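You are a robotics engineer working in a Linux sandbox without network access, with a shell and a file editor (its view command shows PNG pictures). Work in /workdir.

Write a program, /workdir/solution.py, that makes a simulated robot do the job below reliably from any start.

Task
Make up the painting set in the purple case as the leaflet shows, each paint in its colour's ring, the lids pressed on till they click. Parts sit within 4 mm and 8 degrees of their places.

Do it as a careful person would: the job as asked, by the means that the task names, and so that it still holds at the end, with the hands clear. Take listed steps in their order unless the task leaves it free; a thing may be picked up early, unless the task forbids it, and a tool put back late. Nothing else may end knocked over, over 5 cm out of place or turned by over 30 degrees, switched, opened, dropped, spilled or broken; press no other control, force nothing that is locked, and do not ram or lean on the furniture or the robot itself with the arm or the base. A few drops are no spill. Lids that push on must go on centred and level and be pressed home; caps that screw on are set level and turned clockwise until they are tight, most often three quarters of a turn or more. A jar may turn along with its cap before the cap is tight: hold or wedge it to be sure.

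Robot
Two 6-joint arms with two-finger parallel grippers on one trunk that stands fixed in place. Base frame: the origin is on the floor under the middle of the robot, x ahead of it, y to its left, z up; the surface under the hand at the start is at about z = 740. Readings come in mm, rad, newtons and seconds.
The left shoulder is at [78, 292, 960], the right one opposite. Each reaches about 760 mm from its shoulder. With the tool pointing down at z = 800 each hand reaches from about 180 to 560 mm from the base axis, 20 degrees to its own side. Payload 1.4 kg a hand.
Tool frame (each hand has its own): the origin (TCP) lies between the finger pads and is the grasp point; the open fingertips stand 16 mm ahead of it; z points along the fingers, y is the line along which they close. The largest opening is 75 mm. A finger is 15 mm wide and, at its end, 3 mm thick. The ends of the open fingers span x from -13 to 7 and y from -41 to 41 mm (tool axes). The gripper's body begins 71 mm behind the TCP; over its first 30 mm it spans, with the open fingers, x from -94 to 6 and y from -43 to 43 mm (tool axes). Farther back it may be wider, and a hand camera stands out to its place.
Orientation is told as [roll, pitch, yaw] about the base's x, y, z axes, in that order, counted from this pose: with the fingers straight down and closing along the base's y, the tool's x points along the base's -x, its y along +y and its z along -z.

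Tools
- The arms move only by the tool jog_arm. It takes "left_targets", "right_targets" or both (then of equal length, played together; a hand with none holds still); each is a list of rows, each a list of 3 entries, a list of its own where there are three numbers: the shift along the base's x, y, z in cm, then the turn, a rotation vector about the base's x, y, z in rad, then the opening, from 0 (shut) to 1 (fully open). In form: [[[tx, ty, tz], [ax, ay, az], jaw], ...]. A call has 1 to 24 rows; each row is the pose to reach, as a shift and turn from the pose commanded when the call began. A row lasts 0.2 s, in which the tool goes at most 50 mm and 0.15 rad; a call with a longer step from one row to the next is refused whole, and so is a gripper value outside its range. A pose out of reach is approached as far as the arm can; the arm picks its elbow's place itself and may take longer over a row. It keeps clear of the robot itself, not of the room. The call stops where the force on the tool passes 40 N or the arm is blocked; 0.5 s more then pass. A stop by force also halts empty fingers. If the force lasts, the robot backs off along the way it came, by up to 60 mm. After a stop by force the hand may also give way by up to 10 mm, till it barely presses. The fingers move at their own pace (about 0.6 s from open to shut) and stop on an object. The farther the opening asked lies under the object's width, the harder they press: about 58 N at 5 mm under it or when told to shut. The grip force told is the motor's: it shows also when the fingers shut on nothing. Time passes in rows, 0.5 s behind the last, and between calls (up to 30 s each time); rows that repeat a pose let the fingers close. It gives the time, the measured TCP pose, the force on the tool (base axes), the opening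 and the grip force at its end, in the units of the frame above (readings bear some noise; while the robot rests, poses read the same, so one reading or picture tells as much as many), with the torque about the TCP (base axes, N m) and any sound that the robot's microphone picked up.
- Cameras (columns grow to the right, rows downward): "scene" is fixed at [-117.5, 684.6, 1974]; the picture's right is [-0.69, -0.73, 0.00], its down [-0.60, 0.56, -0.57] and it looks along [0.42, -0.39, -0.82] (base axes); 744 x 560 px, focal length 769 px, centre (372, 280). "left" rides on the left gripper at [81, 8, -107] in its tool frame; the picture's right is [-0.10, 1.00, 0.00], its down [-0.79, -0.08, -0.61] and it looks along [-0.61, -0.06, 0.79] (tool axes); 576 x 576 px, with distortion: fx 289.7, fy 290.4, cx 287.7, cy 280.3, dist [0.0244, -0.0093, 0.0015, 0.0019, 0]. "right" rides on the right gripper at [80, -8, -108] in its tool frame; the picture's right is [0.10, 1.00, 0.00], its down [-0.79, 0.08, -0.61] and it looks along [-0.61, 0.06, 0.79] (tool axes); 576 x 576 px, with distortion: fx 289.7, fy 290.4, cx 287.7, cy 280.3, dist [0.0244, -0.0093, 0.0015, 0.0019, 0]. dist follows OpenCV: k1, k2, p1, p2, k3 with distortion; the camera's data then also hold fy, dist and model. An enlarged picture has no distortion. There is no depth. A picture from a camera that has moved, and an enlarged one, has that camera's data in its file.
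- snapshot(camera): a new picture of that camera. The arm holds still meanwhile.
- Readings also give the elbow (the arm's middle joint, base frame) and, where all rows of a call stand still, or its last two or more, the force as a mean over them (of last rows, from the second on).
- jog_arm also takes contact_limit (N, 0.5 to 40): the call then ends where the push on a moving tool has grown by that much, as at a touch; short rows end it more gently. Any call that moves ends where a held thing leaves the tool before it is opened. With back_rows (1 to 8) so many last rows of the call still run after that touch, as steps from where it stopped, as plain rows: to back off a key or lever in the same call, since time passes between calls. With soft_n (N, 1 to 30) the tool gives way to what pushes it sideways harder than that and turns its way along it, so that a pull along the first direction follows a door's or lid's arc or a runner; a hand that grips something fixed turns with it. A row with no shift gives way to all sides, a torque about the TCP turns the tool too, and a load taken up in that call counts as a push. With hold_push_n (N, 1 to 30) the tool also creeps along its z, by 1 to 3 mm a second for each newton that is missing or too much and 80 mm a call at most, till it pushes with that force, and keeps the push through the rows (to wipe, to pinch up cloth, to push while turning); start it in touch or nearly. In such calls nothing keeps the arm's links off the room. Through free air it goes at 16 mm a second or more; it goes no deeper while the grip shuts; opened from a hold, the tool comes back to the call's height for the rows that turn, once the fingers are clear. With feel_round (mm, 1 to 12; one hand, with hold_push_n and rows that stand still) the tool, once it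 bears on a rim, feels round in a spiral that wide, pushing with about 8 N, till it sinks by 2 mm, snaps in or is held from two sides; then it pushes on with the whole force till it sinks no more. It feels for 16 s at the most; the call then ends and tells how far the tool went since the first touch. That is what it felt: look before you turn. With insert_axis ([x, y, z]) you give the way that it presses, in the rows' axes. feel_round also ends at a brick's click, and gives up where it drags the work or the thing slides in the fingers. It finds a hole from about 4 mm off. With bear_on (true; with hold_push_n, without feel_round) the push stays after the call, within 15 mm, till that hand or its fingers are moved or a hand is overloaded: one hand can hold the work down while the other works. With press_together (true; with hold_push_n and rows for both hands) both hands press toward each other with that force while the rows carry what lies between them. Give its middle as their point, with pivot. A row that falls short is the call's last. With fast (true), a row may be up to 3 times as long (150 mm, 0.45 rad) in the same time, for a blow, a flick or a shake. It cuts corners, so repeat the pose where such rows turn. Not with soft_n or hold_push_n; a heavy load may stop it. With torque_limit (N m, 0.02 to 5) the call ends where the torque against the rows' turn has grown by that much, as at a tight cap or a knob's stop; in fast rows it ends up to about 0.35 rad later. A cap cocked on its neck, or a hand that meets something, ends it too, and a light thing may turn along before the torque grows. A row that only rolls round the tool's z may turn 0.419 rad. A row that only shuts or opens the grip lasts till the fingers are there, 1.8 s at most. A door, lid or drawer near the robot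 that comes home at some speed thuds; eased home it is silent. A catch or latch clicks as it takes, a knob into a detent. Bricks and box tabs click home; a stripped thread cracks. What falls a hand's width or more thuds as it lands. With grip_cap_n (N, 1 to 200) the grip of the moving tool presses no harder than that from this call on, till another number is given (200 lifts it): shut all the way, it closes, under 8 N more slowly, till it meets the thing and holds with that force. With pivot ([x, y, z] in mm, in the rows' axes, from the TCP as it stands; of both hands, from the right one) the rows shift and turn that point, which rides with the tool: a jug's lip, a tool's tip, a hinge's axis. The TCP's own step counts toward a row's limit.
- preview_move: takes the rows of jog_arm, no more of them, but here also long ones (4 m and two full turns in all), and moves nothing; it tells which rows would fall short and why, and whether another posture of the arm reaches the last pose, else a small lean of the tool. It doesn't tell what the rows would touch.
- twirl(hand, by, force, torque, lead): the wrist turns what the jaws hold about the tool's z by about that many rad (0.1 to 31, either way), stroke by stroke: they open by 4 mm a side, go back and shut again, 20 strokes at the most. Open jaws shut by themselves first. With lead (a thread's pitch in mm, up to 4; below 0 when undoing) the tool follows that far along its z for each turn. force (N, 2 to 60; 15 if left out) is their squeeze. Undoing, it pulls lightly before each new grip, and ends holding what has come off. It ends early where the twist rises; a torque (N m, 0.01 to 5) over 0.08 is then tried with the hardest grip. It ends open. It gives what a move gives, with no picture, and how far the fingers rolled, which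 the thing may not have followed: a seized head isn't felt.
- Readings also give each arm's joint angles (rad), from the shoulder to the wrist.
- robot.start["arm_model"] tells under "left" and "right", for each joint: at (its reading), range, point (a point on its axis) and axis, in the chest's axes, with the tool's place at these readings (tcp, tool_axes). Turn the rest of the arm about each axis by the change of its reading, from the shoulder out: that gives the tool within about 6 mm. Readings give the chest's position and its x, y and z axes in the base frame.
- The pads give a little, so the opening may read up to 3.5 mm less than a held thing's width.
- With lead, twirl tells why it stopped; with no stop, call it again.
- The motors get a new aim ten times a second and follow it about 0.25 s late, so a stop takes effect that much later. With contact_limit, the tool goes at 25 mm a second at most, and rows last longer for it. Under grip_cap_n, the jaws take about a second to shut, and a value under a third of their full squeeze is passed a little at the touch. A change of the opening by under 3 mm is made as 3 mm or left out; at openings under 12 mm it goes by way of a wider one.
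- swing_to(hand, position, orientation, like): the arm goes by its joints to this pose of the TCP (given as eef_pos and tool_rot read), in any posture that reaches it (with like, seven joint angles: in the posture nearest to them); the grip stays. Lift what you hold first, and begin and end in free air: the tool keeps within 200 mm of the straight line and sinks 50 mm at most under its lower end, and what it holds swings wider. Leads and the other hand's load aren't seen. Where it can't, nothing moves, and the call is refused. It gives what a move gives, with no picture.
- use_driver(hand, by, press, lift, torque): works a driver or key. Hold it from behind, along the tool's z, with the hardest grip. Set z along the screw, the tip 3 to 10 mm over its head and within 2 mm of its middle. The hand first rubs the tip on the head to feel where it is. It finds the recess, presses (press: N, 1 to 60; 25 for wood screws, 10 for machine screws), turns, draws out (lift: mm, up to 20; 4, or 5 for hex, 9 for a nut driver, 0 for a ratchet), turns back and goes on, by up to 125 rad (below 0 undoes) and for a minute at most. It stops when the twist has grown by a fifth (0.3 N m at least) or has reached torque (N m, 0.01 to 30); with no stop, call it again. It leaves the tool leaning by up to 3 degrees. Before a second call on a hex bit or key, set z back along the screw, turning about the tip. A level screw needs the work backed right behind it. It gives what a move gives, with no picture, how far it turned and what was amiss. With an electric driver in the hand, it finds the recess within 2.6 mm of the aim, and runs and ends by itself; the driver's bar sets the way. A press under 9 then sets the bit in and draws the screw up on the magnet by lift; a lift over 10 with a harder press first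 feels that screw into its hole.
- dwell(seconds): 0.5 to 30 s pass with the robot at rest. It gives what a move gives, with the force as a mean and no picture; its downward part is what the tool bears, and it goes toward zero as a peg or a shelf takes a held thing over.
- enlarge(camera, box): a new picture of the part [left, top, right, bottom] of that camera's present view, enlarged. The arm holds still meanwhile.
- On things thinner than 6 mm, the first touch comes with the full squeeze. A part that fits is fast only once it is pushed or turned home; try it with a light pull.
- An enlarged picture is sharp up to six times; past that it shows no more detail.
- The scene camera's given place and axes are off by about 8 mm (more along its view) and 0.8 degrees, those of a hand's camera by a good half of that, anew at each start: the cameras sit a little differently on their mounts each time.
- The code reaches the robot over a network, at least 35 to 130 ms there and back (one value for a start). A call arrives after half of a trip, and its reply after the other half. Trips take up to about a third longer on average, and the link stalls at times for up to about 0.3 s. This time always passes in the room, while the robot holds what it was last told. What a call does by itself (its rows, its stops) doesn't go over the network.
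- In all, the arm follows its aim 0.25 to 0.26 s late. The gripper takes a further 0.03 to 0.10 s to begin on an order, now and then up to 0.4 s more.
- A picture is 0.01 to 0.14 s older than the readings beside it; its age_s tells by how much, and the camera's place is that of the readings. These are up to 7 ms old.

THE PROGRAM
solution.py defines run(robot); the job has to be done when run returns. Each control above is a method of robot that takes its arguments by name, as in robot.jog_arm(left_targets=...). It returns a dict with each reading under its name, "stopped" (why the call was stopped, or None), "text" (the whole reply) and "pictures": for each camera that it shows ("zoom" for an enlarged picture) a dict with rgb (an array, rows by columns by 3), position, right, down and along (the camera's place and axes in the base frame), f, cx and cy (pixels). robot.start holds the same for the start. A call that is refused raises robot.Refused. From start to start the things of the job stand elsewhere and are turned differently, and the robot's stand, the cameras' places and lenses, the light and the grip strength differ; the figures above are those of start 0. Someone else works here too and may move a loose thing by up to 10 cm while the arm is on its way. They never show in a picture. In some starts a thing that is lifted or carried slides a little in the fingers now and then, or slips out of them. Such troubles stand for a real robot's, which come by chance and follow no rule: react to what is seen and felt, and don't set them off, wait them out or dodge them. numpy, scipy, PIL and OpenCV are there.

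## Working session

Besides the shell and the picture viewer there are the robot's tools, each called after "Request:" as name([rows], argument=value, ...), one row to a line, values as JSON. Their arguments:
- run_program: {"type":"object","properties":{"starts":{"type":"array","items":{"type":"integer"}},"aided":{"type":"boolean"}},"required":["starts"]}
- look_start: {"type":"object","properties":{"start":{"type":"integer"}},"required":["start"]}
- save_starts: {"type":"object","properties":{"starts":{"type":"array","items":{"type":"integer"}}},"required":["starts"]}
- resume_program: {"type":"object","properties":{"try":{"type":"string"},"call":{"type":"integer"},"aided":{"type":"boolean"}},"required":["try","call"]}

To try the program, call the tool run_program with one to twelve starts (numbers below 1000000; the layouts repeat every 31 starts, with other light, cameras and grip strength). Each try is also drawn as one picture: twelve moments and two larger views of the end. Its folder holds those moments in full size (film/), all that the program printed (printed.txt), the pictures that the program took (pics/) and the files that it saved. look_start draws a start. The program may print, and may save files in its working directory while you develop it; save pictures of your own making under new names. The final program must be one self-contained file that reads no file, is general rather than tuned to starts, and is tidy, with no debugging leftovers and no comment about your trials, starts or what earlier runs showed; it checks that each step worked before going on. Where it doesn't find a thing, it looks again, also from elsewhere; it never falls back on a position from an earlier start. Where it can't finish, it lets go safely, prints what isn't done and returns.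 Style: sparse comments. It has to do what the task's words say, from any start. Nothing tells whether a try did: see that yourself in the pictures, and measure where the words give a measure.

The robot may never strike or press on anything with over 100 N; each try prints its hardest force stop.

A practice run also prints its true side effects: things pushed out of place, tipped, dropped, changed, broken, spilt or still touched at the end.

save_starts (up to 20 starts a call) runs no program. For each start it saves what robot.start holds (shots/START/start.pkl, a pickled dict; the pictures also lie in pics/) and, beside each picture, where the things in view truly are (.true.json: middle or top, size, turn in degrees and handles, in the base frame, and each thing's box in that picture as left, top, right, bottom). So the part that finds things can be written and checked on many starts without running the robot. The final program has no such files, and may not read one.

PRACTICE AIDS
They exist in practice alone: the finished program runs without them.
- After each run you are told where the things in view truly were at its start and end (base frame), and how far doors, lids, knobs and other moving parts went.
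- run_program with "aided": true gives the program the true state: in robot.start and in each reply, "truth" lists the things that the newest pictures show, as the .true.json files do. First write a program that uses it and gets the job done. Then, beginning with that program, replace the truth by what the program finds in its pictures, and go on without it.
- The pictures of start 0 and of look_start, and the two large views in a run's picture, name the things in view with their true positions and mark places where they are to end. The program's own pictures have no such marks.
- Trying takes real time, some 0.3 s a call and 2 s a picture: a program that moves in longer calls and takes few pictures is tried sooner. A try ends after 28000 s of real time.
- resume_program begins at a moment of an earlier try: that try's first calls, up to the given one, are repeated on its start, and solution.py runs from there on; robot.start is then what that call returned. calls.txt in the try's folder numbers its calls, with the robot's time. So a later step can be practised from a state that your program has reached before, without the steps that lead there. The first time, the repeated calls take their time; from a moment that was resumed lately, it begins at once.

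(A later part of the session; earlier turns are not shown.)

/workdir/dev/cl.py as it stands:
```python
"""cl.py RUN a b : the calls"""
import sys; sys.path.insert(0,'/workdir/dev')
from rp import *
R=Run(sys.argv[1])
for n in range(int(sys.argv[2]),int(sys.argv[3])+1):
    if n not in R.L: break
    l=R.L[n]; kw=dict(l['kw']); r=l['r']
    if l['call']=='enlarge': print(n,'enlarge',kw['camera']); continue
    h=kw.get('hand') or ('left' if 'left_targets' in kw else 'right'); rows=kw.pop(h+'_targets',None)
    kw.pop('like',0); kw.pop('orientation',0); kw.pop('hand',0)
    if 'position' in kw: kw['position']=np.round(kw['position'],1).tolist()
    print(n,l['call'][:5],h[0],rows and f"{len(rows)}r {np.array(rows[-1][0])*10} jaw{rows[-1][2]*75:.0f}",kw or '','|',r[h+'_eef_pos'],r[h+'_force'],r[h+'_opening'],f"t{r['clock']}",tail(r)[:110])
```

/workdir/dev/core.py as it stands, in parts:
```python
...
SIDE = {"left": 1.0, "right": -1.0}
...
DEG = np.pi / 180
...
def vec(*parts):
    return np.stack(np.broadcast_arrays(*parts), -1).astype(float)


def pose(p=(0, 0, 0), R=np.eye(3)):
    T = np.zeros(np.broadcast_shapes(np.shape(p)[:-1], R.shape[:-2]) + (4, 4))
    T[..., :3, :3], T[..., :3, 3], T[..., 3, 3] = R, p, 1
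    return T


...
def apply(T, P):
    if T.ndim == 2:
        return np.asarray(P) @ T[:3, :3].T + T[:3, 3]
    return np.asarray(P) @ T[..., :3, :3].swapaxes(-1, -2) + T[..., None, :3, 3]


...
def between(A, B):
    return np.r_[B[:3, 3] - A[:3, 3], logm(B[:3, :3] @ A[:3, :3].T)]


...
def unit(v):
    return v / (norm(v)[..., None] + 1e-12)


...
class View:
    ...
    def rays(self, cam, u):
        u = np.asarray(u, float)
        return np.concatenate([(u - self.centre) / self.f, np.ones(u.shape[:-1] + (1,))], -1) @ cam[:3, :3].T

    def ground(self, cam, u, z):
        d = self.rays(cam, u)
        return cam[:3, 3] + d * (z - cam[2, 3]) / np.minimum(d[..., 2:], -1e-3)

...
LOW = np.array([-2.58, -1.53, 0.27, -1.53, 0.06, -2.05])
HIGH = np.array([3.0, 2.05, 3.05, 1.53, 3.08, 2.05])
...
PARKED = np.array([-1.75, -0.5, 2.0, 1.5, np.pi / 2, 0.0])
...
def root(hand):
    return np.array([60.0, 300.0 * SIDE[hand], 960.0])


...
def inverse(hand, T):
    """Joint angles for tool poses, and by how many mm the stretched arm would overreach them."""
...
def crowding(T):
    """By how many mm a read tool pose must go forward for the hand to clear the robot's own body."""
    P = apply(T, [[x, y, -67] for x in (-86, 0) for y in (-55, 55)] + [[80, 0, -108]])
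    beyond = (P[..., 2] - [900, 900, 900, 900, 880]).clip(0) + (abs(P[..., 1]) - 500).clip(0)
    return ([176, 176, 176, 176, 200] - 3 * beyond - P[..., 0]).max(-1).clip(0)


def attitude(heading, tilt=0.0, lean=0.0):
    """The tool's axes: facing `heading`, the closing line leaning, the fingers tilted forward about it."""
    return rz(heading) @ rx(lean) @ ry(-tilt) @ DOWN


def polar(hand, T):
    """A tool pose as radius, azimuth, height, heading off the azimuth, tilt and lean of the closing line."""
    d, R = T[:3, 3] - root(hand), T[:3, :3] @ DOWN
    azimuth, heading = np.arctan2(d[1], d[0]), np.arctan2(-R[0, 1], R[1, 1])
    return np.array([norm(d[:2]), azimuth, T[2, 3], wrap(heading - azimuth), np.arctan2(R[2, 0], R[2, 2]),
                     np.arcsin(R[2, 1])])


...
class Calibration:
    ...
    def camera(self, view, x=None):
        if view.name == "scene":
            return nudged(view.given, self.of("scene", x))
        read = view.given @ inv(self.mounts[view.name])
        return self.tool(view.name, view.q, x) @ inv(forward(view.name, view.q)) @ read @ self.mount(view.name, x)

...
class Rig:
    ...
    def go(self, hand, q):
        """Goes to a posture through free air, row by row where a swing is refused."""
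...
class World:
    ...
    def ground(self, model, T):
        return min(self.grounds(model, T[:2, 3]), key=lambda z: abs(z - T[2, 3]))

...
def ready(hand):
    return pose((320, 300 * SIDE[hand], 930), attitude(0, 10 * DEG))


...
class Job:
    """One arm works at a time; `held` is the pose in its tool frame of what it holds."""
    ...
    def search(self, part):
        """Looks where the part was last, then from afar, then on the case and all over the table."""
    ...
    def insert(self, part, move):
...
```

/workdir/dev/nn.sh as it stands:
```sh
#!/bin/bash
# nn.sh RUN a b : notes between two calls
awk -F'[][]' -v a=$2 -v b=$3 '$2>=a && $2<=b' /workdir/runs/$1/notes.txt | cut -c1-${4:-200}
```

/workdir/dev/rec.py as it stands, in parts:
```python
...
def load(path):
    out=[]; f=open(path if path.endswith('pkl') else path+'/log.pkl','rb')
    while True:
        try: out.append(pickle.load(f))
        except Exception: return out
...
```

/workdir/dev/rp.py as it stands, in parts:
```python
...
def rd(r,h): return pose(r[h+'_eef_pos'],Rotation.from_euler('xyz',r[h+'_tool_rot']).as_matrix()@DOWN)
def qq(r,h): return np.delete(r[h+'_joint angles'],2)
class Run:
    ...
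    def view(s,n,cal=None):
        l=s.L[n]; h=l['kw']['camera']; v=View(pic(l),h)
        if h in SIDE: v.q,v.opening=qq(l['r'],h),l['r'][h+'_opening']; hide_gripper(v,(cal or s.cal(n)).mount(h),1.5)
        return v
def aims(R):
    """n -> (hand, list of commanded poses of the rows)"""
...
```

View /tmp/m.png

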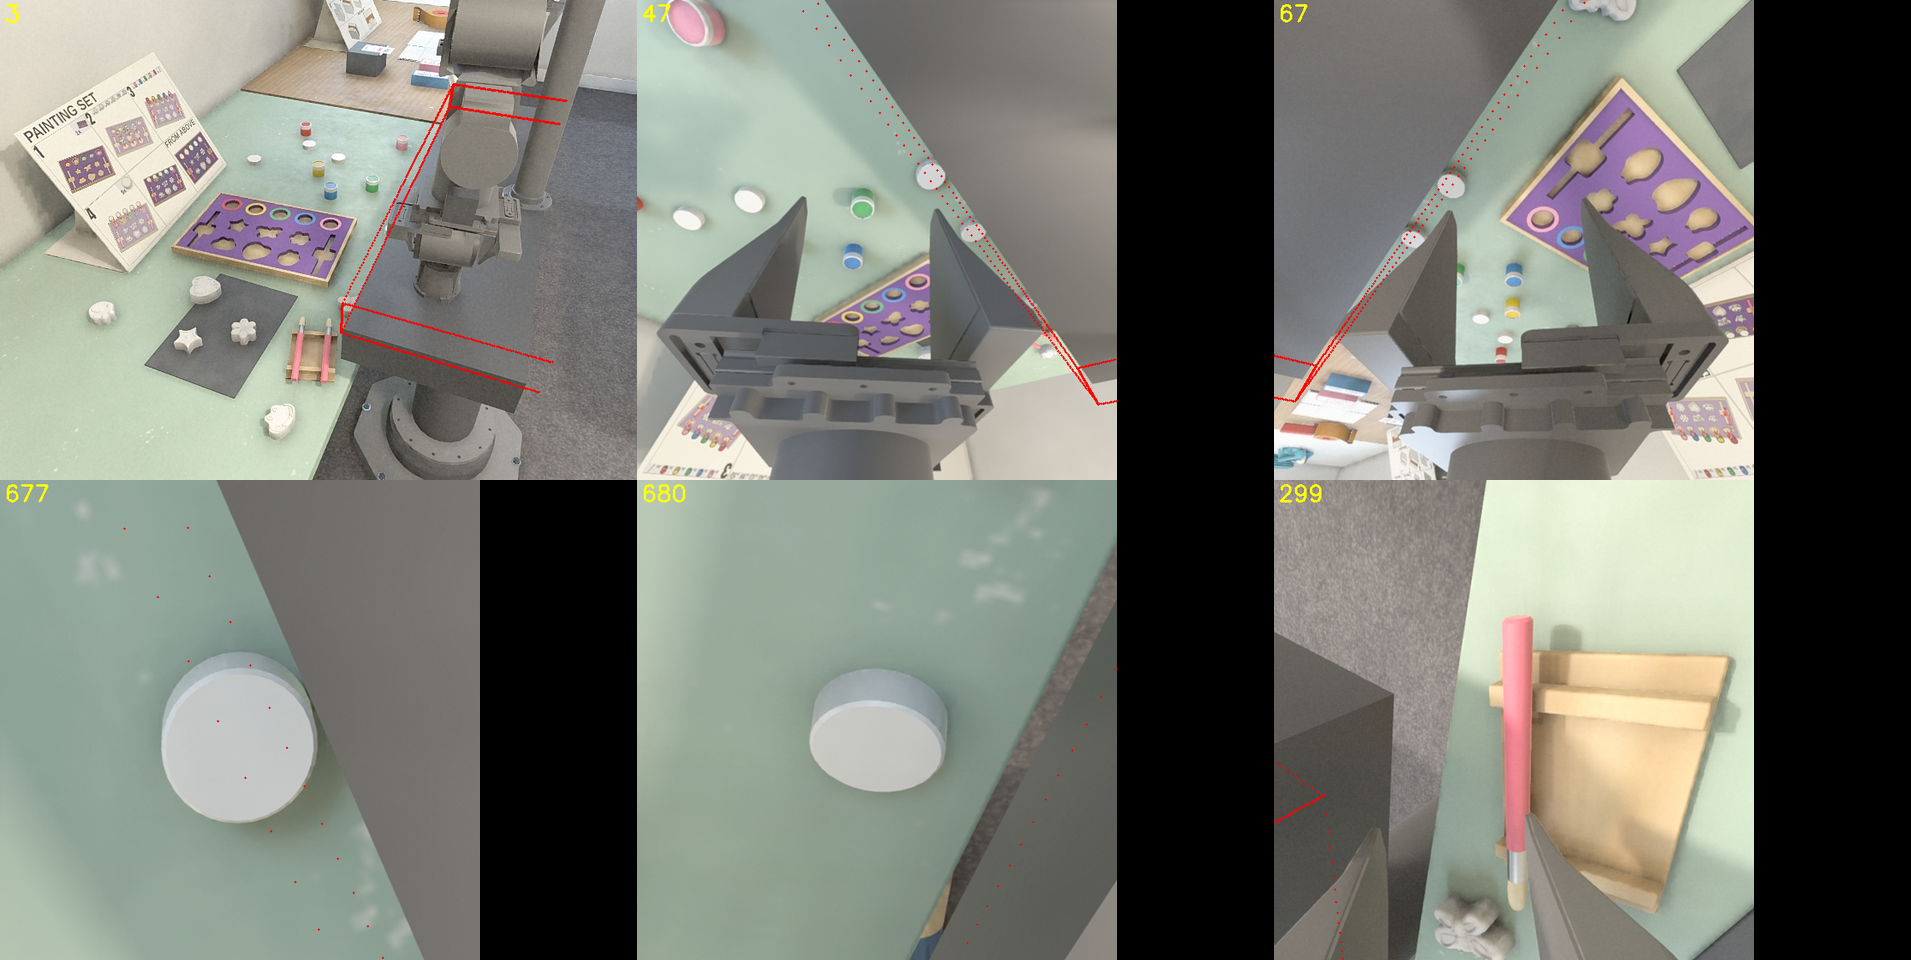

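```bash
cd /workdir && cat > dev/pf2.py <<'E'
import sys; sys.path.insert(0,'/workdir/dev')
from rp import *
R=Run('026_start24')
def VC(n):
    cal=R.cal(n); v=R.view(n,cal); return v,cal.camera(v)
def tri(obs):
    A=np.zeros((3,3)); b=np.zeros(3)
    for n,u in obs:
        v,c=VC(n); d=unit(v.rays(c,u)); M=np.eye(3)-np.outer(d,d); A+=M; b+=M@c[:3,3]
    return np.linalg.solve(A,b)
k=560/480; h=1.2
print('bottom corner',tri([(3,(341*k,359*k)),(299,((1393-1274)*h,(693-480)*h))]))
for z in (800,820,830,840,850,860):
    v,c=VC(3); a=v.ground(c,np.array([[342*k,331*k],[524*k,385*k]]),z)
    v,c=VC(47); b=v.ground(c,np.array([[(823-637)*h,0],[(1000-637)*h,259*h]]),z)
    v,c=VC(67); d=v.ground(c,np.array([[(1555-1274)*h,0],[(1400-1274)*h,232*h]]),z)
    print(z,a[:,:2].ravel(),b[:,0],d[:,0])
E
python3 dev/pf2.py; bash dev/nn.sh 026_start24 296 402 150 | grep -v "^\[[0-9]*\] case" | tail -50; python3 dev/cl.py 026_start24 350 373
```

```text
bottom corner [162.9 436.6 793.9]
800 [177.9 391.2 -85.9 390.3] [169.7 173.2] [165.  164.5]
820 [172.5 408.4 -82.5 407.6] [167.8 171. ] [164.  163.6]
830 [169.7 417.  -80.8 416.2] [166.9 169.9] [163.5 163.1]
840 [167.  425.6 -79.  424.8] [166.  168.8] [163.  162.6]
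850 [164.3 434.2 -77.3 433.4] [165.  167.7] [162.4 162.1]
860 [161.6 442.8 -75.6 442. ] [164.1 166.6] [161.9 161.6]
[350] SETBACK brush it does not lie still
[351] STOP hest axes: [[1.0, 0.0, 0.0], [0.0, 1.0, 0.0], [0.0, 0.0, 1.0]]
[352] SETBACK brush stopped in row 6 (left hand): 
[353] STOP hest axes: [[1.0, 0.0, 0.0], [0.0, 1.0, 0.0], [0.0, 0.0, 1.0]]
[354] SETBACK brush stopped in row 5 (left hand): 
[358] closer butterfly [193.7 282.3 740.2] 0.88 ('butterfly', np.float64(0.8702328373368232))
[359] closer brush [198.7 397.5 751.8] 0.97 ('brush', np.float64(0.9573927434319309))
[359] scan left lost ['lid', 'lid']
[359] PLAN brush [198.7 397.4] left 36.00 slot 2 3.54
[360] OUT OF REACH 8.9, -194.7, 1192.0]
[362] lying brush [-0.7  2.6  1.7] 752.94 0.90 0.94 1.00
[363] lying brush [-0.  -0.  -0.2] 752.78 0.90 0.94 1.00
[363] PLAN brush [198.  399.9] left 36.00 slot 2 2.77
[365] confirm brush [-1.2 -0.7 -1.1] [-1.4 -0.4  1.5] 0.81 0.71 0.82
[365] around [8.1 9.4 2.8] 6.49 [-0.3 -3.1  1.5] miss [ 9.4 10.   3.9] [ -0.7  -9.4 -18.3]
[367] confirm brush [ 0.2  3.4 -0.8] [-0.1 -0.   0.9] 0.06 0.15 1.00
[367] lying brush [-31.4  30.6   0.1] 751.82 0.83 0.88 0.82
[367] around [-41.2  27.5   2.7] -25.20 [  4.2  -0.1 178.2] miss [3.2 5.6 2.6] [  4.1  -4.6 -15.2]
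[370] confirm brush [0. 0. 0.] [0. 0. 0.] 0.00 0.00 0.00
[370] around [-142.8    0.3    3.3] 103.93 [0.1 3.2 0.3] miss [-142.8    0.3    3.3] [  6.6  -0.1 -13.2]
[371] gripped 0.00 10.00 21.70
[371] SETBACK brush the fingers missed it
[375] closer butterfly [193.6 280.6 738.6] 0.78 ('butterfly', np.float64(0.8256023209630379))
[376] closer brush [173.7 395.4 748.8] 0.88 ('brush', np.float64(0.8406432645899286))
[376] scan left lost ['lid', 'lid']
[376] PLAN brush [173.6 396.6] left 47.88 None 14.11
[377] OUT OF REACH  [78.9, -194.7, 1192.0]
[379] lying brush [-9.3 29.4  1.1] 754.01 0.78 0.94 1.00
[380] lying brush [-0.4  0.8 -1.1] 752.92 0.76 0.78 1.00
[380] SETBACK brush there is no way to take it
[384] closer butterfly [194.5 280.4 738.1] 0.69 ('butterfly', np.float64(0.8263093652340647))
[385] closer brush [173.8 395.8 749.1] 0.86 ('brush', np.float64(0.837472945636144))
[385] scan left lost ['lid', 'lid']
[385] PLAN brush [173.7 396.4] left 47.88 None 14.98
[386] OUT OF REACH  [78.9, -194.7, 1192.0]
[388] lying brush [-9.8 29.6  2. ] 754.02 0.77 0.94 1.00
[389] lying brush [-0.1  0.5 -0.7] 753.33 0.76 0.78 1.00
[389] PLAN brush [163.8 426.5] left 48.00 slot 2 6.30
[390] OUT OF REACH : [78.9, -194.7, 1192.0]
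[392] lying brush [ 0.   0.7 -0.3] 753.02 0.70 0.87 1.00
[393] lying brush [-0.2  0.6 -0.9] 752.17 0.76 0.87 1.00
[393] SETBACK brush there is no way to take it
[397] closer butterfly [194.3 280.9 739.3] 0.80 ('butterfly', np.float64(0.8167552136901004))
[398] closer brush [173.7 395.6 749.4] 0.86 ('brush', np.float64(0.8241107829363473))
[398] scan left lost ['lid', 'lid']
[398] PLAN brush [173.6 396.2] left 47.88 None 14.98
[399] OUT OF REACH  [78.9, -194.7, 1192.0]
[401] lying brush [-9.2 29.6  2.5] 754.12 0.77 0.94 1.00
[402] lying brush [-0.6  1.3 -1.9] 752.27 0.77 0.87 1.00
[402] SETBACK brush there is no way to take it
350 enlarge left
351 jog_a l 6r [-0.5 -0.6 40.2] jaw58  | [196.4, 406.9, 825.9] [-0.4, -0.5, 0.6] 58.1 t817.9 left hand out of reach, approached as far as the arm can: row 5 (row 5: the arm would meet the robot's body; s
352 swing l None {'position': [196.4, 406.9, 825.9]} | [196.4, 406.8, 826.0] [-1.0, -0.8, -0.2] 58.1 t818.7 
353 jog_a l 6r [ 0.2 -0.2 40.2] jaw66  | [196.7, 406.7, 829.8] [0.0, 0.2, 0.2] 66.0 t820.3 stopped in row 5 (left hand): the arm was blocked (arm near the robot's body); the commanded pose is now the m
354 swing l None {'position': [196.7, 406.7, 829.8]} | [196.7, 406.7, 829.9] [-1.5, 0.1, 0.1] 66.0 t821.1 
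355 jog_a l 6r [ 0.2 -0.1 40.2] jaw74  | [196.6, 407.0, 866.8] [-0.1, 0.1, -1.4] 73.9 t823.0 
356 jog_a l 21r [ 4.7 53.1 51.2] jaw75  | [202.1, 457.5, 920.0] [-0.4, -1.6, -0.4] 73.9 t827.9 
357 enlarge left
358 enlarge left
359 enlarge left
360 jog_a l 23r [  -5.6  -56.  -110.9] jaw50  | [198.6, 417.8, 837.6] [-1.0, -0.7, 0.8] 49.9 t833.9 left hand out of reach, approached as far as the arm can: row 13 (row 13: the arm would meet the robot's body;
361 swing l None {'position': [198.6, 417.8, 837.6]} | [198.5, 417.8, 837.5] [0.1, 0.0, -0.3] 49.9 t834.7 
362 enlarge left
363 enlarge left
364 jog_a l 16r [ -5.1 -21.1 -89.2] jaw24  | [187.7, 397.4, 763.8] [0.9, -1.7, 10.6] 25.2 t838.8 
365 enlarge left
366 jog_a l 15r [3.5 4.3 2. ] jaw24  | [192.7, 401.2, 763.8] [1.3, -0.1, 7.7] 25.2 t842.5 
367 enlarge left
368 jog_a l 21r [75.7 29.9 45. ] jaw24  | [273.0, 430.3, 796.2] [0.2, 2.6, -2.2] 25.4 t847.4 
369 jog_a l 15r [ 19.1   1.  -38. ] jaw24  | [297.1, 433.0, 769.8] [-9.4, -0.9, 15.0] 25.2 t851.0 
370 enlarge left
371 jog_a l 2r [ 4.9  1.9 12.4] jaw0 {'grip_cap_n': 25.0} | [295.8, 434.3, 770.2] [1.0, -0.2, 2.8] 0.0 t852.9 
372 jog_a l 6r [-0.4  0.4 40.5] jaw8  | [293.7, 432.9, 807.8] [-0.6, 0.2, -5.2] 7.9 t854.9 
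373 jog_a l 21r [-96.7  54.2  99.2] jaw75  | [200.1, 487.9, 908.8] [-1.4, -1.5, -0.5] 74.9 t859.7 
```

```bash
cd /workdir && python3 - <<'E'
import sys; sys.path.insert(0,'/workdir/dev')
from rp import *
R=Run('026_start24'); A=aims(R)
for n in (351,353,360,377):
    r=R.L[n]['r']; print(n,r['text'][r['text'].find('chest axes'):][60:]); print(qq(r,'left').round(2), polar('left',rd(r,'left'))*[1,57.3,1,57.3,57.3,57.3], crowding(rd(r,'left')))
    print(np.array([crowding(T) for T in A[n][1]]))
E
grep -l "preview_move" dev/*.py; cat dev/oor.py | head -30; grep -c "OUT OF REACH" runs/02[46]*/notes.txt; grep -h "robot's body" runs/02*/printed.txt | cut -c1-100 | sort | uniq -c
```

```text
351 0]]
stops so far: 1
stopped in row 6 (left hand): the arm was blocked (arm near the robot's body); the commanded pose is now the measured one
[-0.3  0.4  2.2  1.1  1.6 -1.5] [ 173.3   38.1  825.9 -105.7   -4.5  -34.4] 0.0
[0. 0. 0. 0. 0. 0.]
353 0]]
stops so far: 2
stopped in row 5 (left hand): the arm was blocked (arm near the robot's body); the commanded pose is now the measured one
[-0.3  0.4  2.2  1.1  1.6 -1.5] [ 173.4   38.   829.8 -105.6   -4.5  -34.5] 0.0
[0. 0. 0. 0. 0. 0.]
360 0]]
stops so far: 2
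[-0.5  0.3  2.2  1.1  1.5 -1.2] [181.9  40.4 837.6 -79.9  -5.2 -24.6] 0.0
[0. 0. 0. 0. 0. 0. 0. 0. 0. 0. 0. 0. 0. 0. 0. 0. 0. 0. 0. 0. 0. 0. 0.]
377 0]]
stops so far: 2
[-0.6  0.   2.4  0.9  2.   0.9] [190.7  46.8 853.3  42.9  15.8  19.5] 0.0
[0.  0.  0.  0.  0.  0.  0.  0.  0.  0.  0.  0.  0.  0.  0.  0.  0.2 0.5]
dev/e2.py
dev/e4.py
dev/e6.py
dev/l3.py
"""oor.py RUN... : poses that were out of reach"""
import sys,re; sys.path.insert(0,'/workdir/dev')
from rp import *
for name in sys.argv[1:]:
    R=Run(name); A=aims(R)
    for n,l in R.L.items():
        t=l['r'].get('text','')
        if l['call']=='jog_arm' and 'out of reach' in t and n in A:
            h,Ts=A[n]; m=re.search(r'as far as the arm can: (.*?)\n',t)
            rows=[int(x) for x in re.findall(r'row (\d+):',m[1])]
            print(name,n,h,m[1][:150])
            for k in sorted({rows[0]-2,rows[0]-1,len(Ts)-1}):
                if k<0: continue
                T=Ts[k]; c=polar(h,T); q=inverse(h,T)[0]; L=links(h,q)
                print('   row',k+1,T[:3,3],'r%.0f head%.0f tilt%.0f'%(c[0],c[3]/DEG,c[4]/DEG),'q',np.round(q,2).tolist(),'wrist',L[3][:3,3],'cam',apply(T,[80,0,-108]),'crowd',crowding(T))
runs/024_start0/notes.txt:0
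runs/024_start10/notes.txt:0
runs/024_start13/notes.txt:0
runs/024_start16/notes.txt:0
runs/024_start17/notes.txt:0
runs/024_start19/notes.txt:0
runs/024_start23/notes.txt:0
runs/024_start26/notes.txt:0
runs/024_start28/notes.txt:1
runs/024_start4/notes.txt:0
runs/024_start5/notes.txt:0
runs/024_start7/notes.txt:0
runs/026_start11/notes.txt:0
runs/026_start14/notes.txt:0
runs/026_start15/notes.txt:0
runs/026_start18/notes.txt:0
runs/026_start20/notes.txt:0
runs/026_start21/notes.txt:0
runs/026_start22/notes.txt:0
runs/026_start24/notes.txt:11
runs/026_start25/notes.txt:0
runs/026_start27/notes.txt:0
runs/026_start29/notes.txt:0
runs/026_start6/notes.txt:0
      1 brush: stopped in row 5 (left hand): the arm was blocked (arm near the robot's body); the commanded 
      1 brush: stopped in row 6 (left hand): the arm was blocked (arm near the robot's body); the commanded 
```

```bash
cd /workdir && python3 dev/oor.py 026_start24 024_start28; cat dev/e6.py | head -40; ls runs | head -40; cat dev/build.py; cat dev/rec.py
```

```text
026_start24 301 left row 5 (row 5: the arm would meet the robot's body; short by 5.0 mm and 0.157 rad)
   row 4 [195.  433.6 807.3] r190 head45 tilt5 q [-0.65, 0.36, 2.24, 0.87, 1.92, 0.95] wrist [ 290.4  476.4 1028.8] cam [240.  343.9 896.8] crowd 0.0
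   row 5 [191.4 436.  808.2] r189 head52 tilt5 q [-0.69, 0.4, 2.19, 0.94, 1.92, 1.06] wrist [ 292.   493.  1024.5] cam [251.8 353.4 895.4] crowd 0.0
   row 14 [186.4 436.5 804. ] r186 head65 tilt6 q [-0.76, 0.53, 2.1, 1.07, 1.88, 1.25] wrist [ 296.   524.8 1005.4] cam [274.1 374.  884.5] crowd 0.0
026_start24 311 left row 5 (row 5: the arm would meet the robot's body; short by 4.0 mm and 0.157 rad)
   row 4 [195.  434.  809.7] r190 head45 tilt5 q [-0.66, 0.35, 2.24, 0.88, 1.92, 0.95] wrist [ 290.2  477.3 1031.2] cam [240.5 344.6 899.1] crowd 0.0
   row 5 [192.2 436.4 810.5] r190 head52 tilt5 q [-0.7, 0.4, 2.19, 0.95, 1.92, 1.06] wrist [ 292.6  494.  1026.7] cam [253.2 354.2 897.6] crowd 0.0
   row 14 [187.6 436.9 805.9] r187 head66 tilt6 q [-0.76, 0.52, 2.09, 1.08, 1.88, 1.26] wrist [ 296.7  525.9 1007.3] cam [275.7 375.1 886.4] crowd 0.0
026_start24 325 left row 24 (row 24: the arm would meet the robot's body; short by 6.0 mm and 0.105 rad)
   row 23 [197.7 416.4 837.3] r180 head-82 tilt-5 q [-0.51, 0.31, 2.2, 1.08, 1.52, -1.28] wrist [ 316.3  443.6 1049.9] cam [179.1 499.5 941.4] crowd 0.0
   row 24 [197.6 414.7 833.7] r179 head-86 tilt-5 q [-0.49, 0.33, 2.2, 1.08, 1.54, -1.32] wrist [ 320.6  438.1 1044. ] cam [186.3 500.6 936.4] crowd 0.0
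026_start24 331 left row 5 (row 5: the arm would meet the robot's body; short by 5.0 mm and 0.192 rad)
   row 4 [195.  433.4 809.2] r190 head45 tilt5 q [-0.65, 0.35, 2.24, 0.88, 1.92, 0.95] wrist [ 290.4  476.2 1030.7] cam [240.1 343.7 898.6] crowd 0.0
   row 5 [192.3 435.8 810.1] r190 head52 tilt5 q [-0.69, 0.4, 2.19, 0.95, 1.92, 1.06] wrist [ 292.9  493.  1026.3] cam [253.  353.3 897.2] crowd 0.0
   row 14 [187.8 436.4 805.7] r187 head66 tilt6 q [-0.76, 0.52, 2.09, 1.08, 1.88, 1.26] wrist [ 297.1  525.2 1007.1] cam [275.7 374.4 886.2] crowd 0.0
026_start24 341 left row 5 (row 5: the arm would meet the robot's body; short by 5.0 mm and 0.157 rad)
   row 4 [194.9 433.9 808.1] r190 head45 tilt5 q [-0.65, 0.35, 2.24, 0.87, 1.93, 0.95] wrist [ 290.5  476.6 1029.5] cam [240.  344.2 897.4] crowd 0.0
   row 5 [191.6 436.2 808.8] r189 head52 tilt5 q [-0.69, 0.4, 2.19, 0.94, 1.92, 1.06] wrist [ 292.4  493.2 1024.9] cam [252.2 353.6 895.8] crowd 0.0
   row 14 [186.8 436.6 804.1] r186 head65 tilt6 q [-0.76, 0.53, 2.1, 1.07, 1.88, 1.25] wrist [ 296.4  525.  1005.5] cam [274.5 374.2 884.6] crowd 0.0
026_start24 347 left row 11 (row 11: the arm would meet the robot's body; short by 3.0 mm and 0.017 rad)
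   row 10 [195.4 406.1 812.4] r172 head-106 tilt-5 q [-0.34, 0.45, 2.22, 1.08, 1.63, -1.53] wrist [ 342.6  400.9 1006.2] cam [229.4 495.7 906.6] crowd 0.0
   row 11 [195.1 406.  812.1] r172 head-106 tilt-5 q [-0.34, 0.45, 2.22, 1.08, 1.63, -1.53] wrist [ 342.5  400.7 1005.6] cam [229.2 495.5 906.3] crowd 0.0
026_start24 351 left row 5 (row 5: the arm would meet the robot's body; short by 11.0 mm and 0.0 rad)
   row 4 [196.8 406.1 835.4] r173 head-106 tilt-4 q [-0.35, 0.38, 2.19, 1.17, 1.63, -1.54] wrist [ 342.1  402.7 1030.8] cam [229.  496.6 929.5] crowd 0.0
   row 5 [196.6 405.9 849.8] r173 head-106 tilt-4 q [-0.35, 0.34, 2.18, 1.23, 1.62, -1.54] wrist [ 342.2  402.7 1045. ] cam [228.9 496.5 943.8] crowd 0.0
   row 6 [196.6 405.9 854.7] r173 head-105 tilt-4 q [-0.35, 0.33, 2.17, 1.25, 1.62, -1.54] wrist [ 342.3  402.7 1049.8] cam [228.9 496.5 948.6] crowd 0.0
026_start24 360 left row 13 (row 13: the arm would meet the robot's body; short by 6.0 mm and 0.105 rad)
   row 12 [197.8 417.9 840. ] r181 head-79 tilt-5 q [-0.53, 0.29, 2.2, 1.08, 1.51, -1.23] wrist [ 311.9  448.5 1054.6] cam [172.3 497.6 945.1] crowd 0.0
   row 13 [197.7 414.4 832.8] r179 head-86 tilt-5 q [-0.49, 0.33, 2.2, 1.08, 1.54, -1.32] wrist [ 320.9  438.  1042.9] cam [186.5 500.4 935.4] crowd 0.0
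   row 23 [196.  403.7 810.4] r171 head-106 tilt-5 q [-0.32, 0.46, 2.23, 1.07, 1.64, -1.54] wrist [ 343.2  395.4 1003.9] cam [232.1 492.5 904.6] crowd 0.0
026_start24 377 left row 8 (row 8: the arm would meet the robot's body; short by 15.0 mm and 0.122 rad)
   row 7 [189.4 436.7 852.9] r188 head44 tilt16 q [-0.61, 0.02, 2.36, 0.88, 2.0, 0.94] wrist [ 255.7  437.  1087.9] cam [217.4 329.5 929. ] crowd 0.0
   row 8 [187.6 427.1 842.7] r180 head50 tilt22 q [-0.52, 0.07, 2.38, 0.89, 2.08, 1.12] wrist [ 268.3  419.2 1072.5] cam [225.4 315.5 907.4] crowd 0.0
   row 18 [179.  397.  809.2] r154 head70 tilt38 q [-0.26, 0.39, 2.35, 1.02, 2.2, 1.65] wrist [ 322.5  371.2 1002.9] cam [239.8 280.8 838.6] crowd 0.46294007589179387
026_start24 386 left row 8 (row 8: the arm would meet the robot's body; short by 18.0 mm and 0.14 rad)
   row 7 [188.8 435.4 852.6] r187 head43 tilt16 q [-0.61, 0.02, 2.36, 0.88, 2.01, 0.94] wrist [ 255.8  435.6 1087.4] cam [216.5 328.1 928.6] crowd 0.0
   row 8 [187.1 426.1 842.3] r179 head50 tilt22 q [-0.52, 0.07, 2.39, 0.89, 2.08, 1.12] wrist [ 268.4  418.2 1071.9] cam [224.8 314.5 907. ] crowd 0.0
   row 18 [179.  396.8 808.3] r153 head71 tilt38 q [-0.27, 0.39, 2.35, 1.02, 2.2, 1.65] wrist [ 322.9  371.7 1001.9] cam [240.5 281.  837.8] crowd 0.17835646499310087
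026_start24 390 left row 2 (row 2: the arm would meet the robot's body; short by 9.0 mm and 0.105 rad)
   row 1 [187.4 439.5 853. ] r189 head43 tilt15 q [-0.64, 0.06, 2.33, 0.9, 2.0, 0.92] wrist [ 258.4  446.4 1086.5] cam [218.3 334.8 931.4] crowd 0.0
   row 2 [184.3 438.5 845.6] r186 head46 tilt14 q [-0.64, 0.15, 2.29, 0.95, 2.01, 1.0] wrist [ 271.3  457.7 1073.1] cam [227.5 338.  923.7] crowd 0.0
   row 13 [163.8 431.9 804.8] r168 head62 tilt8 q [-0.76, 0.66, 2.03, 1.21, 1.96, 1.32] wrist [307.2 537.  974. ] cam [266.5 374.4 869.7] crowd 0.0
026_start24 399 left row 8 (row 8: the arm would meet the robot's body; short by 17.0 mm and 0.14 rad)
   row 7 [188.  435.8 852.4] r187 head43 tilt17 q [-0.61, 0.02, 2.36, 0.88, 2.01, 0.94] wrist [ 254.6  436.  1087.3] cam [216.2 328.5 928.3] crowd 0.0
   row 8 [186.5 426.4 842.1] r179 head51 tilt22 q [-0.52, 0.07, 2.39, 0.89, 2.08, 1.12] wrist [ 267.6  418.7 1071.8] cam [224.6 314.9 906.7] crowd 0.0
   row 18 [178.9 396.7 808. ] r153 head71 tilt38 q [-0.27, 0.4, 2.34, 1.02, 2.2, 1.65] wrist [ 322.9  372.  1001.5] cam [240.7 281.1 837.4] crowd 0.16103470970227818
024_start28 109 left row 16 (row 16: the arm would meet the robot's body; short by 4.0 mm and 0.017 rad)
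   row 15 [197.  218.  807.8] r160 head-6 tilt-26 q [0.58, 0.47, 2.2, 0.92, 1.6, -0.06] wrist [ 313.3  133.  1005.1] cam [177.3 233.4 939.9] crowd 0.0
   row 16 [195.8 218.6 806.7] r158 head-6 tilt-26 q [0.59, 0.47, 2.21, 0.92, 1.6, -0.06] wrist [ 312.6  132.6 1003.2] cam [176.4 233.3 938.8] crowd 0.0
   row 18 [194.8 219.2 805.6] r157 head-6 tilt-26 q [0.59, 0.47, 2.21, 0.92, 1.6, -0.05] wrist [ 311.8  132.2 1001.5] cam [175.6 233.3 937.9] crowd 0.0
def _run(self):
    rig=self.rig; np.set_printoptions(precision=3)
    for hand in SIDE: rig.swing(hand,PARKED)
    for hand in SIDE:
        base=np.array([-0.3,0.9,0.8,0.6,np.pi/2,0])
        rig.swing(hand,base)
        for q3 in (0.65,0.58,0.54,0.5,0.46,0.42,0.38,0.34,0.3,0.42,0.6):
            q=base.copy(); q[2]=q3; q[1]=base[1]+(0.8-q3)*0.5+0.25; q[3]=base[3]+(0.8-q3)*0.5-0.25
            try: rig.play(hand,[q]*4)
            except Setback as e: note('STOP')
            note(hand,q[1:4],rig.q(hand)[1:4],between(forward(hand,q),rig.read[hand])[:3].round(1),rig.state[hand+'_force'],rig.state['text'].split('\n')[-1][:100] if 'chest' not in rig.state['text'].split('\n')[-1] else '')
        if hand=='left':
            rows=[[[k*0.15*np.cos(0.3),k*0.15*np.sin(0.3),0],[0,0,0],1] for k in range(1,12)]
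            note(rig.robot.preview_move(left_targets=rows)['text'][-600:])
        for q3 in (0.45,0.35):
            q=base.copy(); q[2]=q3; q[1]=base[1]+(0.8-q3)*0.5+0.25; q[3]=base[3]+(0.8-q3)*0.5-0.25
            try: rig.swing(hand,q)
            except rig.robot.Refused as e: note('refused',str(e)[:200]); continue
            note('swing',q[1:4],rig.q(hand)[1:4],between(forward(hand,q),rig.read[hand])[:3].round(1),rig.state[hand+'_force'],rig.state['stopped'])
        rig.swing(hand,PARKED)
Job.run=_run
003_start0
004_start6
005_start6
006_start6
007_start1
007_start11
007_start22
007_start29
008_start12
008_start21
008_start25
008_start6
009_start6
010_start12
010_start6
011_start21
011_start26
011_start30
011_start6
012_start21
012_start6
013_start6
014_start6
015_start11
015_start12
015_start22
015_start6
016_start12
016_start22
016_start6
017_start21
017_start4
018_start12
018_start22
018_start6
019_start22
019_start6
020_start12
020_start22
020_start6
"""core.py: for offline use; solution.py: the dev build, or the final one with `final`."""
import glob,sys,re
text=''.join(open(f).read() for f in sorted(glob.glob('/workdir/src/*.py')))
head,tail=[open(f'/workdir/dev/{n}.py').read() for n in ('head','tail')]
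open('/workdir/dev/core.py','w').write(head+text)
if 'final' in sys.argv:
    open('/workdir/solution.py','w').write(''.join(l for l in text.splitlines(True) if not l.rstrip().endswith('# dev')))
else:
    extra=open(sys.argv[1]).read() if len(sys.argv)>1 else ''
    open('/workdir/solution.py','w').write(head+text+'\n'+extra+'\n'+tail)
"""Wraps the robot: logs every call and picture for offline study."""
import pickle,time,numpy as np,cv2
class Rec:
    def __init__(s,robot): s.robot=robot; s.start=robot.start; s.Refused=robot.Refused; s.log=[]; s.n=0; s.f=open('log.pkl','wb')
    def note(s,**k): pickle.dump(dict(k,n=s.n),s.f); s.f.flush()
    def __getattr__(s,name):
        def call(**kw):
            t=time.time(); r=getattr(s.robot,name)(**kw); s.n+=1
            out={k:v for k,v in r.items() if k!='pictures'}
            out['pictures']={k:dict(p,rgb=cv2.imencode('.png',p['rgb'])[1]) for k,p in r.get('pictures',{}).items()}
            s.note(call=name,kw=kw,r=out,dt=time.time()-t); return r
        return call
def load(path):
    out=[]; f=open(path if path.endswith('pkl') else path+'/log.pkl','rb')
    while True:
        try: out.append(pickle.load(f))
        except Exception: return out
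def pic(l):
    p=l['r']['pictures']['zoom']; return dict(p,rgb=cv2.imdecode(p['rgb'],1))
def tail(r):
    return ' | '.join(l for l in r['text'].split('\n') if not l.startswith(('stops so','clock','left_','right_','chest','left joints','right joints')))
```

```bash
cd /workdir && cat > dev/x_body.py <<'E'
def _run(self):
    rig=self.rig; rng=np.random.default_rng(1); import pickle
    for hand in SIDE: rig.go(hand,PARKED)
    out=[]
    for hand,count in (('left',900),('right',200)):
        rig.go(hand,inverse(hand,ready(hand))[0]); first=rig.aim[hand]; n=0
        while n<count:
            y=rng.uniform(-60,560)*SIDE[hand]; z=rng.choice([rng.uniform(745,830),rng.uniform(745,960)])
            az=np.arctan2(y-root(hand)[1],140)
            R=attitude(az+rng.uniform(-115,115)*DEG,rng.uniform(-45,60)*DEG,rng.uniform(-50,50)*DEG*(rng.random()<0.5))
            xs=np.arange(330,99,-10.); T=pose(vec(xs,y,z),R); q,sp=inverse(hand,T)
            ok=(sp>5)&(q>LOW+0.02).all(1)&(q<HIGH-0.02).all(1); c=crowding(T)
            if ok.sum()<6: continue
            i=np.flatnonzero(ok)
            if (np.diff(i)>1).any() or c[i[0]]>0 or xs[i[0]]<230 or xs[i[-1]]>190: continue
            A,B=T[i[0]],T[i[-1]]
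            rows=[[(between(first,S)[:3]/10).tolist(),between(first,S)[3:].tolist(),j] for S,j in ((A,0.6),(B,0.6))]
            try: t=rig.robot.preview_move(**{hand+'_targets':rows})['text']
            except rig.robot.Refused as e: t='REFUSED '+str(e)
            out.append((hand,A,B,t)); n+=1
            if n<4: print(t)
        rig.go(hand,PARKED)
    pickle.dump(out,open('body.pkl','wb'))
Job.run=_run
E
python3 dev/build.py dev/x_body.py
```

```text
(no output)
```

Request:
run_program(starts=[24], aided=true)

```text
start 24: the program ran to its end; ended at 82 s after 1106 calls; force stops 0; side effects: none; picture: runs/027_start24/film.png
truly, at the start (base frame, mm): painting set case middle [418.0, 157.0, 749.0], turned -176.0 degrees; chunky plaster star middle [412.0, 459.0, 752.0], turned 33.0 degrees; chunky plaster butterfly middle [194.0, 282.0, 749.0], turned -162.0 degrees; chunky plaster daisy middle [340.0, 406.0, 752.0], turned -5.0 degrees; chunky plaster frog middle [217.0, 531.0, 749.0], turned -97.0 degrees; chunky plaster heart middle [450.0, 345.0, 752.0], turned -51.0 degrees; chunky plaster paw middle [582.0, 458.0, 749.0], turned 81.0 degrees; red paint pot middle [528.0, -299.0, 755.0], turned -106.0 degrees; yellow paint pot middle [416.0, -115.0, 755.0], turned -9.0 degrees; green paint pot middle [277.0, -100.0, 755.0], turned 20.0 degrees; blue paint pot middle [355.0, -35.0, 755.0], turned 161.0 degrees; pink paint pot middle [265.0, -322.0, 755.0], turned -52.0 degrees; chunky paint brush middle [199.0, 394.0, 757.0], turned -163.0 degrees; chunky paint brush middle [241.0, 407.0, 757.0], turned -163.0 degrees; paint pot lid middle [395.0, -196.0, 746.0], turned 42.0 degrees; paint pot lid middle [587.0, -109.0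, 746.0], turned -130.0 degrees
truly, at the end (base frame, mm): painting set case middle [418.0, 157.0, 749.0], turned -176.0 degrees; chunky plaster star middle [412.0, 459.0, 752.0], turned 33.0 degrees; chunky plaster butterfly middle [194.0, 282.0, 749.0], turned -162.0 degrees; chunky plaster daisy middle [340.0, 406.0, 752.0], turned -5.0 degrees; chunky plaster frog middle [217.0, 531.0, 749.0], turned -97.0 degrees; chunky plaster heart middle [450.0, 345.0, 752.0], turned -51.0 degrees; chunky plaster paw middle [582.0, 458.0, 749.0], turned 81.0 degrees; red paint pot middle [528.0, -299.0, 755.0], turned -106.0 degrees; yellow paint pot middle [416.0, -115.0, 755.0], turned -9.0 degrees; green paint pot middle [277.0, -100.0, 755.0], turned 20.0 degrees; blue paint pot middle [355.0, -35.0, 755.0], turned 161.0 degrees; pink paint pot middle [265.0, -322.0, 755.0], turned -52.0 degrees; chunky paint brush middle [199.0, 394.0, 757.0], turned -163.0 degrees; chunky paint brush middle [241.0, 407.0, 757.0], turned -163.0 degrees; paint pot lid middle [395.0, -196.0, 746.0], turned 42.0 degrees; paint pot lid middle [587.0, -109.0, 746.0], turned -130.0 degrees
left hand would fall short: row 2 (row 2: the arm would meet the robot's body; short by 142.0 mm and 0.0 rad; no clear posture reaches the last pose from here)
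left hand would fall short: row 2 (row 2: the arm would meet the robot's body; short by 23.0 mm and 0.0 rad; no clear posture reaches the last pose from here)
left hand would fall short: row 2 (row 2: the arm would meet the robot's body; short by 108.0 mm and 0.0 rad; no clear posture reaches the last pose from here)
right hand would fall short: row 2 (row 2: the arm would meet the robot's body; short by 117.0 mm and 0.0 rad; no clear posture reaches the last pose from here)
right hand would fall short: row 2 (row 2: the arm would meet the robot's body; short by 90.0 mm and 0.0 rad; no clear posture reaches the last pose from here)
every row is in reach
[1106] clock 82.00
```

```bash
cd /workdir; cat > dev/by.py <<'E'
import sys,re,collections; sys.path.insert(0,'/workdir/dev')
from rp import *
D=pickle.load(open('runs/027_start24/body.pkl','rb'))
kinds=collections.Counter(re.sub(r'[\d.]+ (mm|rad)','#',t) for h,A,B,t in D)
for k,v in kinds.most_common(12): print(v,k[:250])
hit=[];free=[]
for h,A,B,t in D:
    m=re.search(r"short: row 2 \(row 2: the arm would meet the robot's body; short by ([\d.]+) mm and ([\d.]+) rad",t)
    if m and float(m[2])<0.01:
        T=B.copy(); T[0,3]+=float(m[1]); hit.append((h,T))
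    elif 'every row' in t: free.append((h,B))
pickle.dump((hit,free),open('/tmp/body.pkl','wb')); print(len(hit),len(free))
T=np.array([t for h,t in hit])
# signed old margin
def old(T):
    P = apply(T, [[x, y, -67] for x in (-86, 0) for y in (-55, 55)] + [[80, 0, -108]])
    beyond = (P[..., 2] - [900, 900, 900, 900, 880]).clip(0) + (abs(P[..., 1]) - 500).clip(0)
    return ([176, 176, 176, 176, 200] - 3 * beyond - P[..., 0]).max(-1)
print(np.percentile(old(T),[1,5,25,50,75,95]))
E
python3 dev/by.py
```

```text
646 left hand would fall short: row 2 (row 2: the arm would meet the robot's body; short by # and #; no clear posture reaches the last pose from here)
209 every row is in reach
141 right hand would fall short: row 2 (row 2: the arm would meet the robot's body; short by # and #; no clear posture reaches the last pose from here)
4 left hand would fall short: row 2 (row 2: the arm would meet the robot's body; short by # and #; another posture of the arm reaches the last pose)
2 left hand would fall short: row 2 (row 2: the arm would meet the robot's body; short by # and #; no clear posture reaches the last pose from here; it does with the tool turned by [0.14, 0.209, 0.0] rad about the base axes)
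1 left hand would fall short: row 2 (row 2: the arm would meet the robot's body; short by # and #; no clear posture reaches the last pose from here; it does with the tool turned by [-0.192, -0.157, 0.035] rad about the base axes)
1 left hand would fall short: row 2 (row 2: the arm would meet the robot's body; short by # and #; no clear posture reaches the last pose from here; it does with the tool turned by [-0.506, -0.017, 0.14] rad about the base axes)
1 left hand would fall short: row 2 (row 2: the arm would meet the robot's body; short by # and #; no clear posture reaches the last pose from here; it does with the tool turned by [-0.157, 0.192, -0.105] rad about the base axes)
1 left hand would fall short: row 2 (row 2: the arm would meet the robot's body; short by # and #; no clear posture reaches the last pose from here; it does with the tool turned by [-0.244, -0.087, 0.0] rad about the base axes)
1 left hand would fall short: row 2 (row 2: the arm would meet the robot's body; short by # and #; no clear posture reaches the last pose from here; it does with the tool turned by [-0.524, 0.052, 0.035] rad about the base axes)
1 left hand would fall short: row 2 (row 2: the arm would meet the robot's body; short by # and #; no clear posture reaches the last pose from here; it does with the tool turned by [-0.07, 0.192, 0.157] rad about the base axes)
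1 left hand would fall short: row 2 (row 2: the arm would meet the robot's body; short by # and #; no clear posture reaches the last pose from here; it does with the tool turned by [0.035, 0.524, 0.0] rad about the base axes)
890 209
[-227.7 -105.2  -10.5    3.3   19.4   80.2]
```

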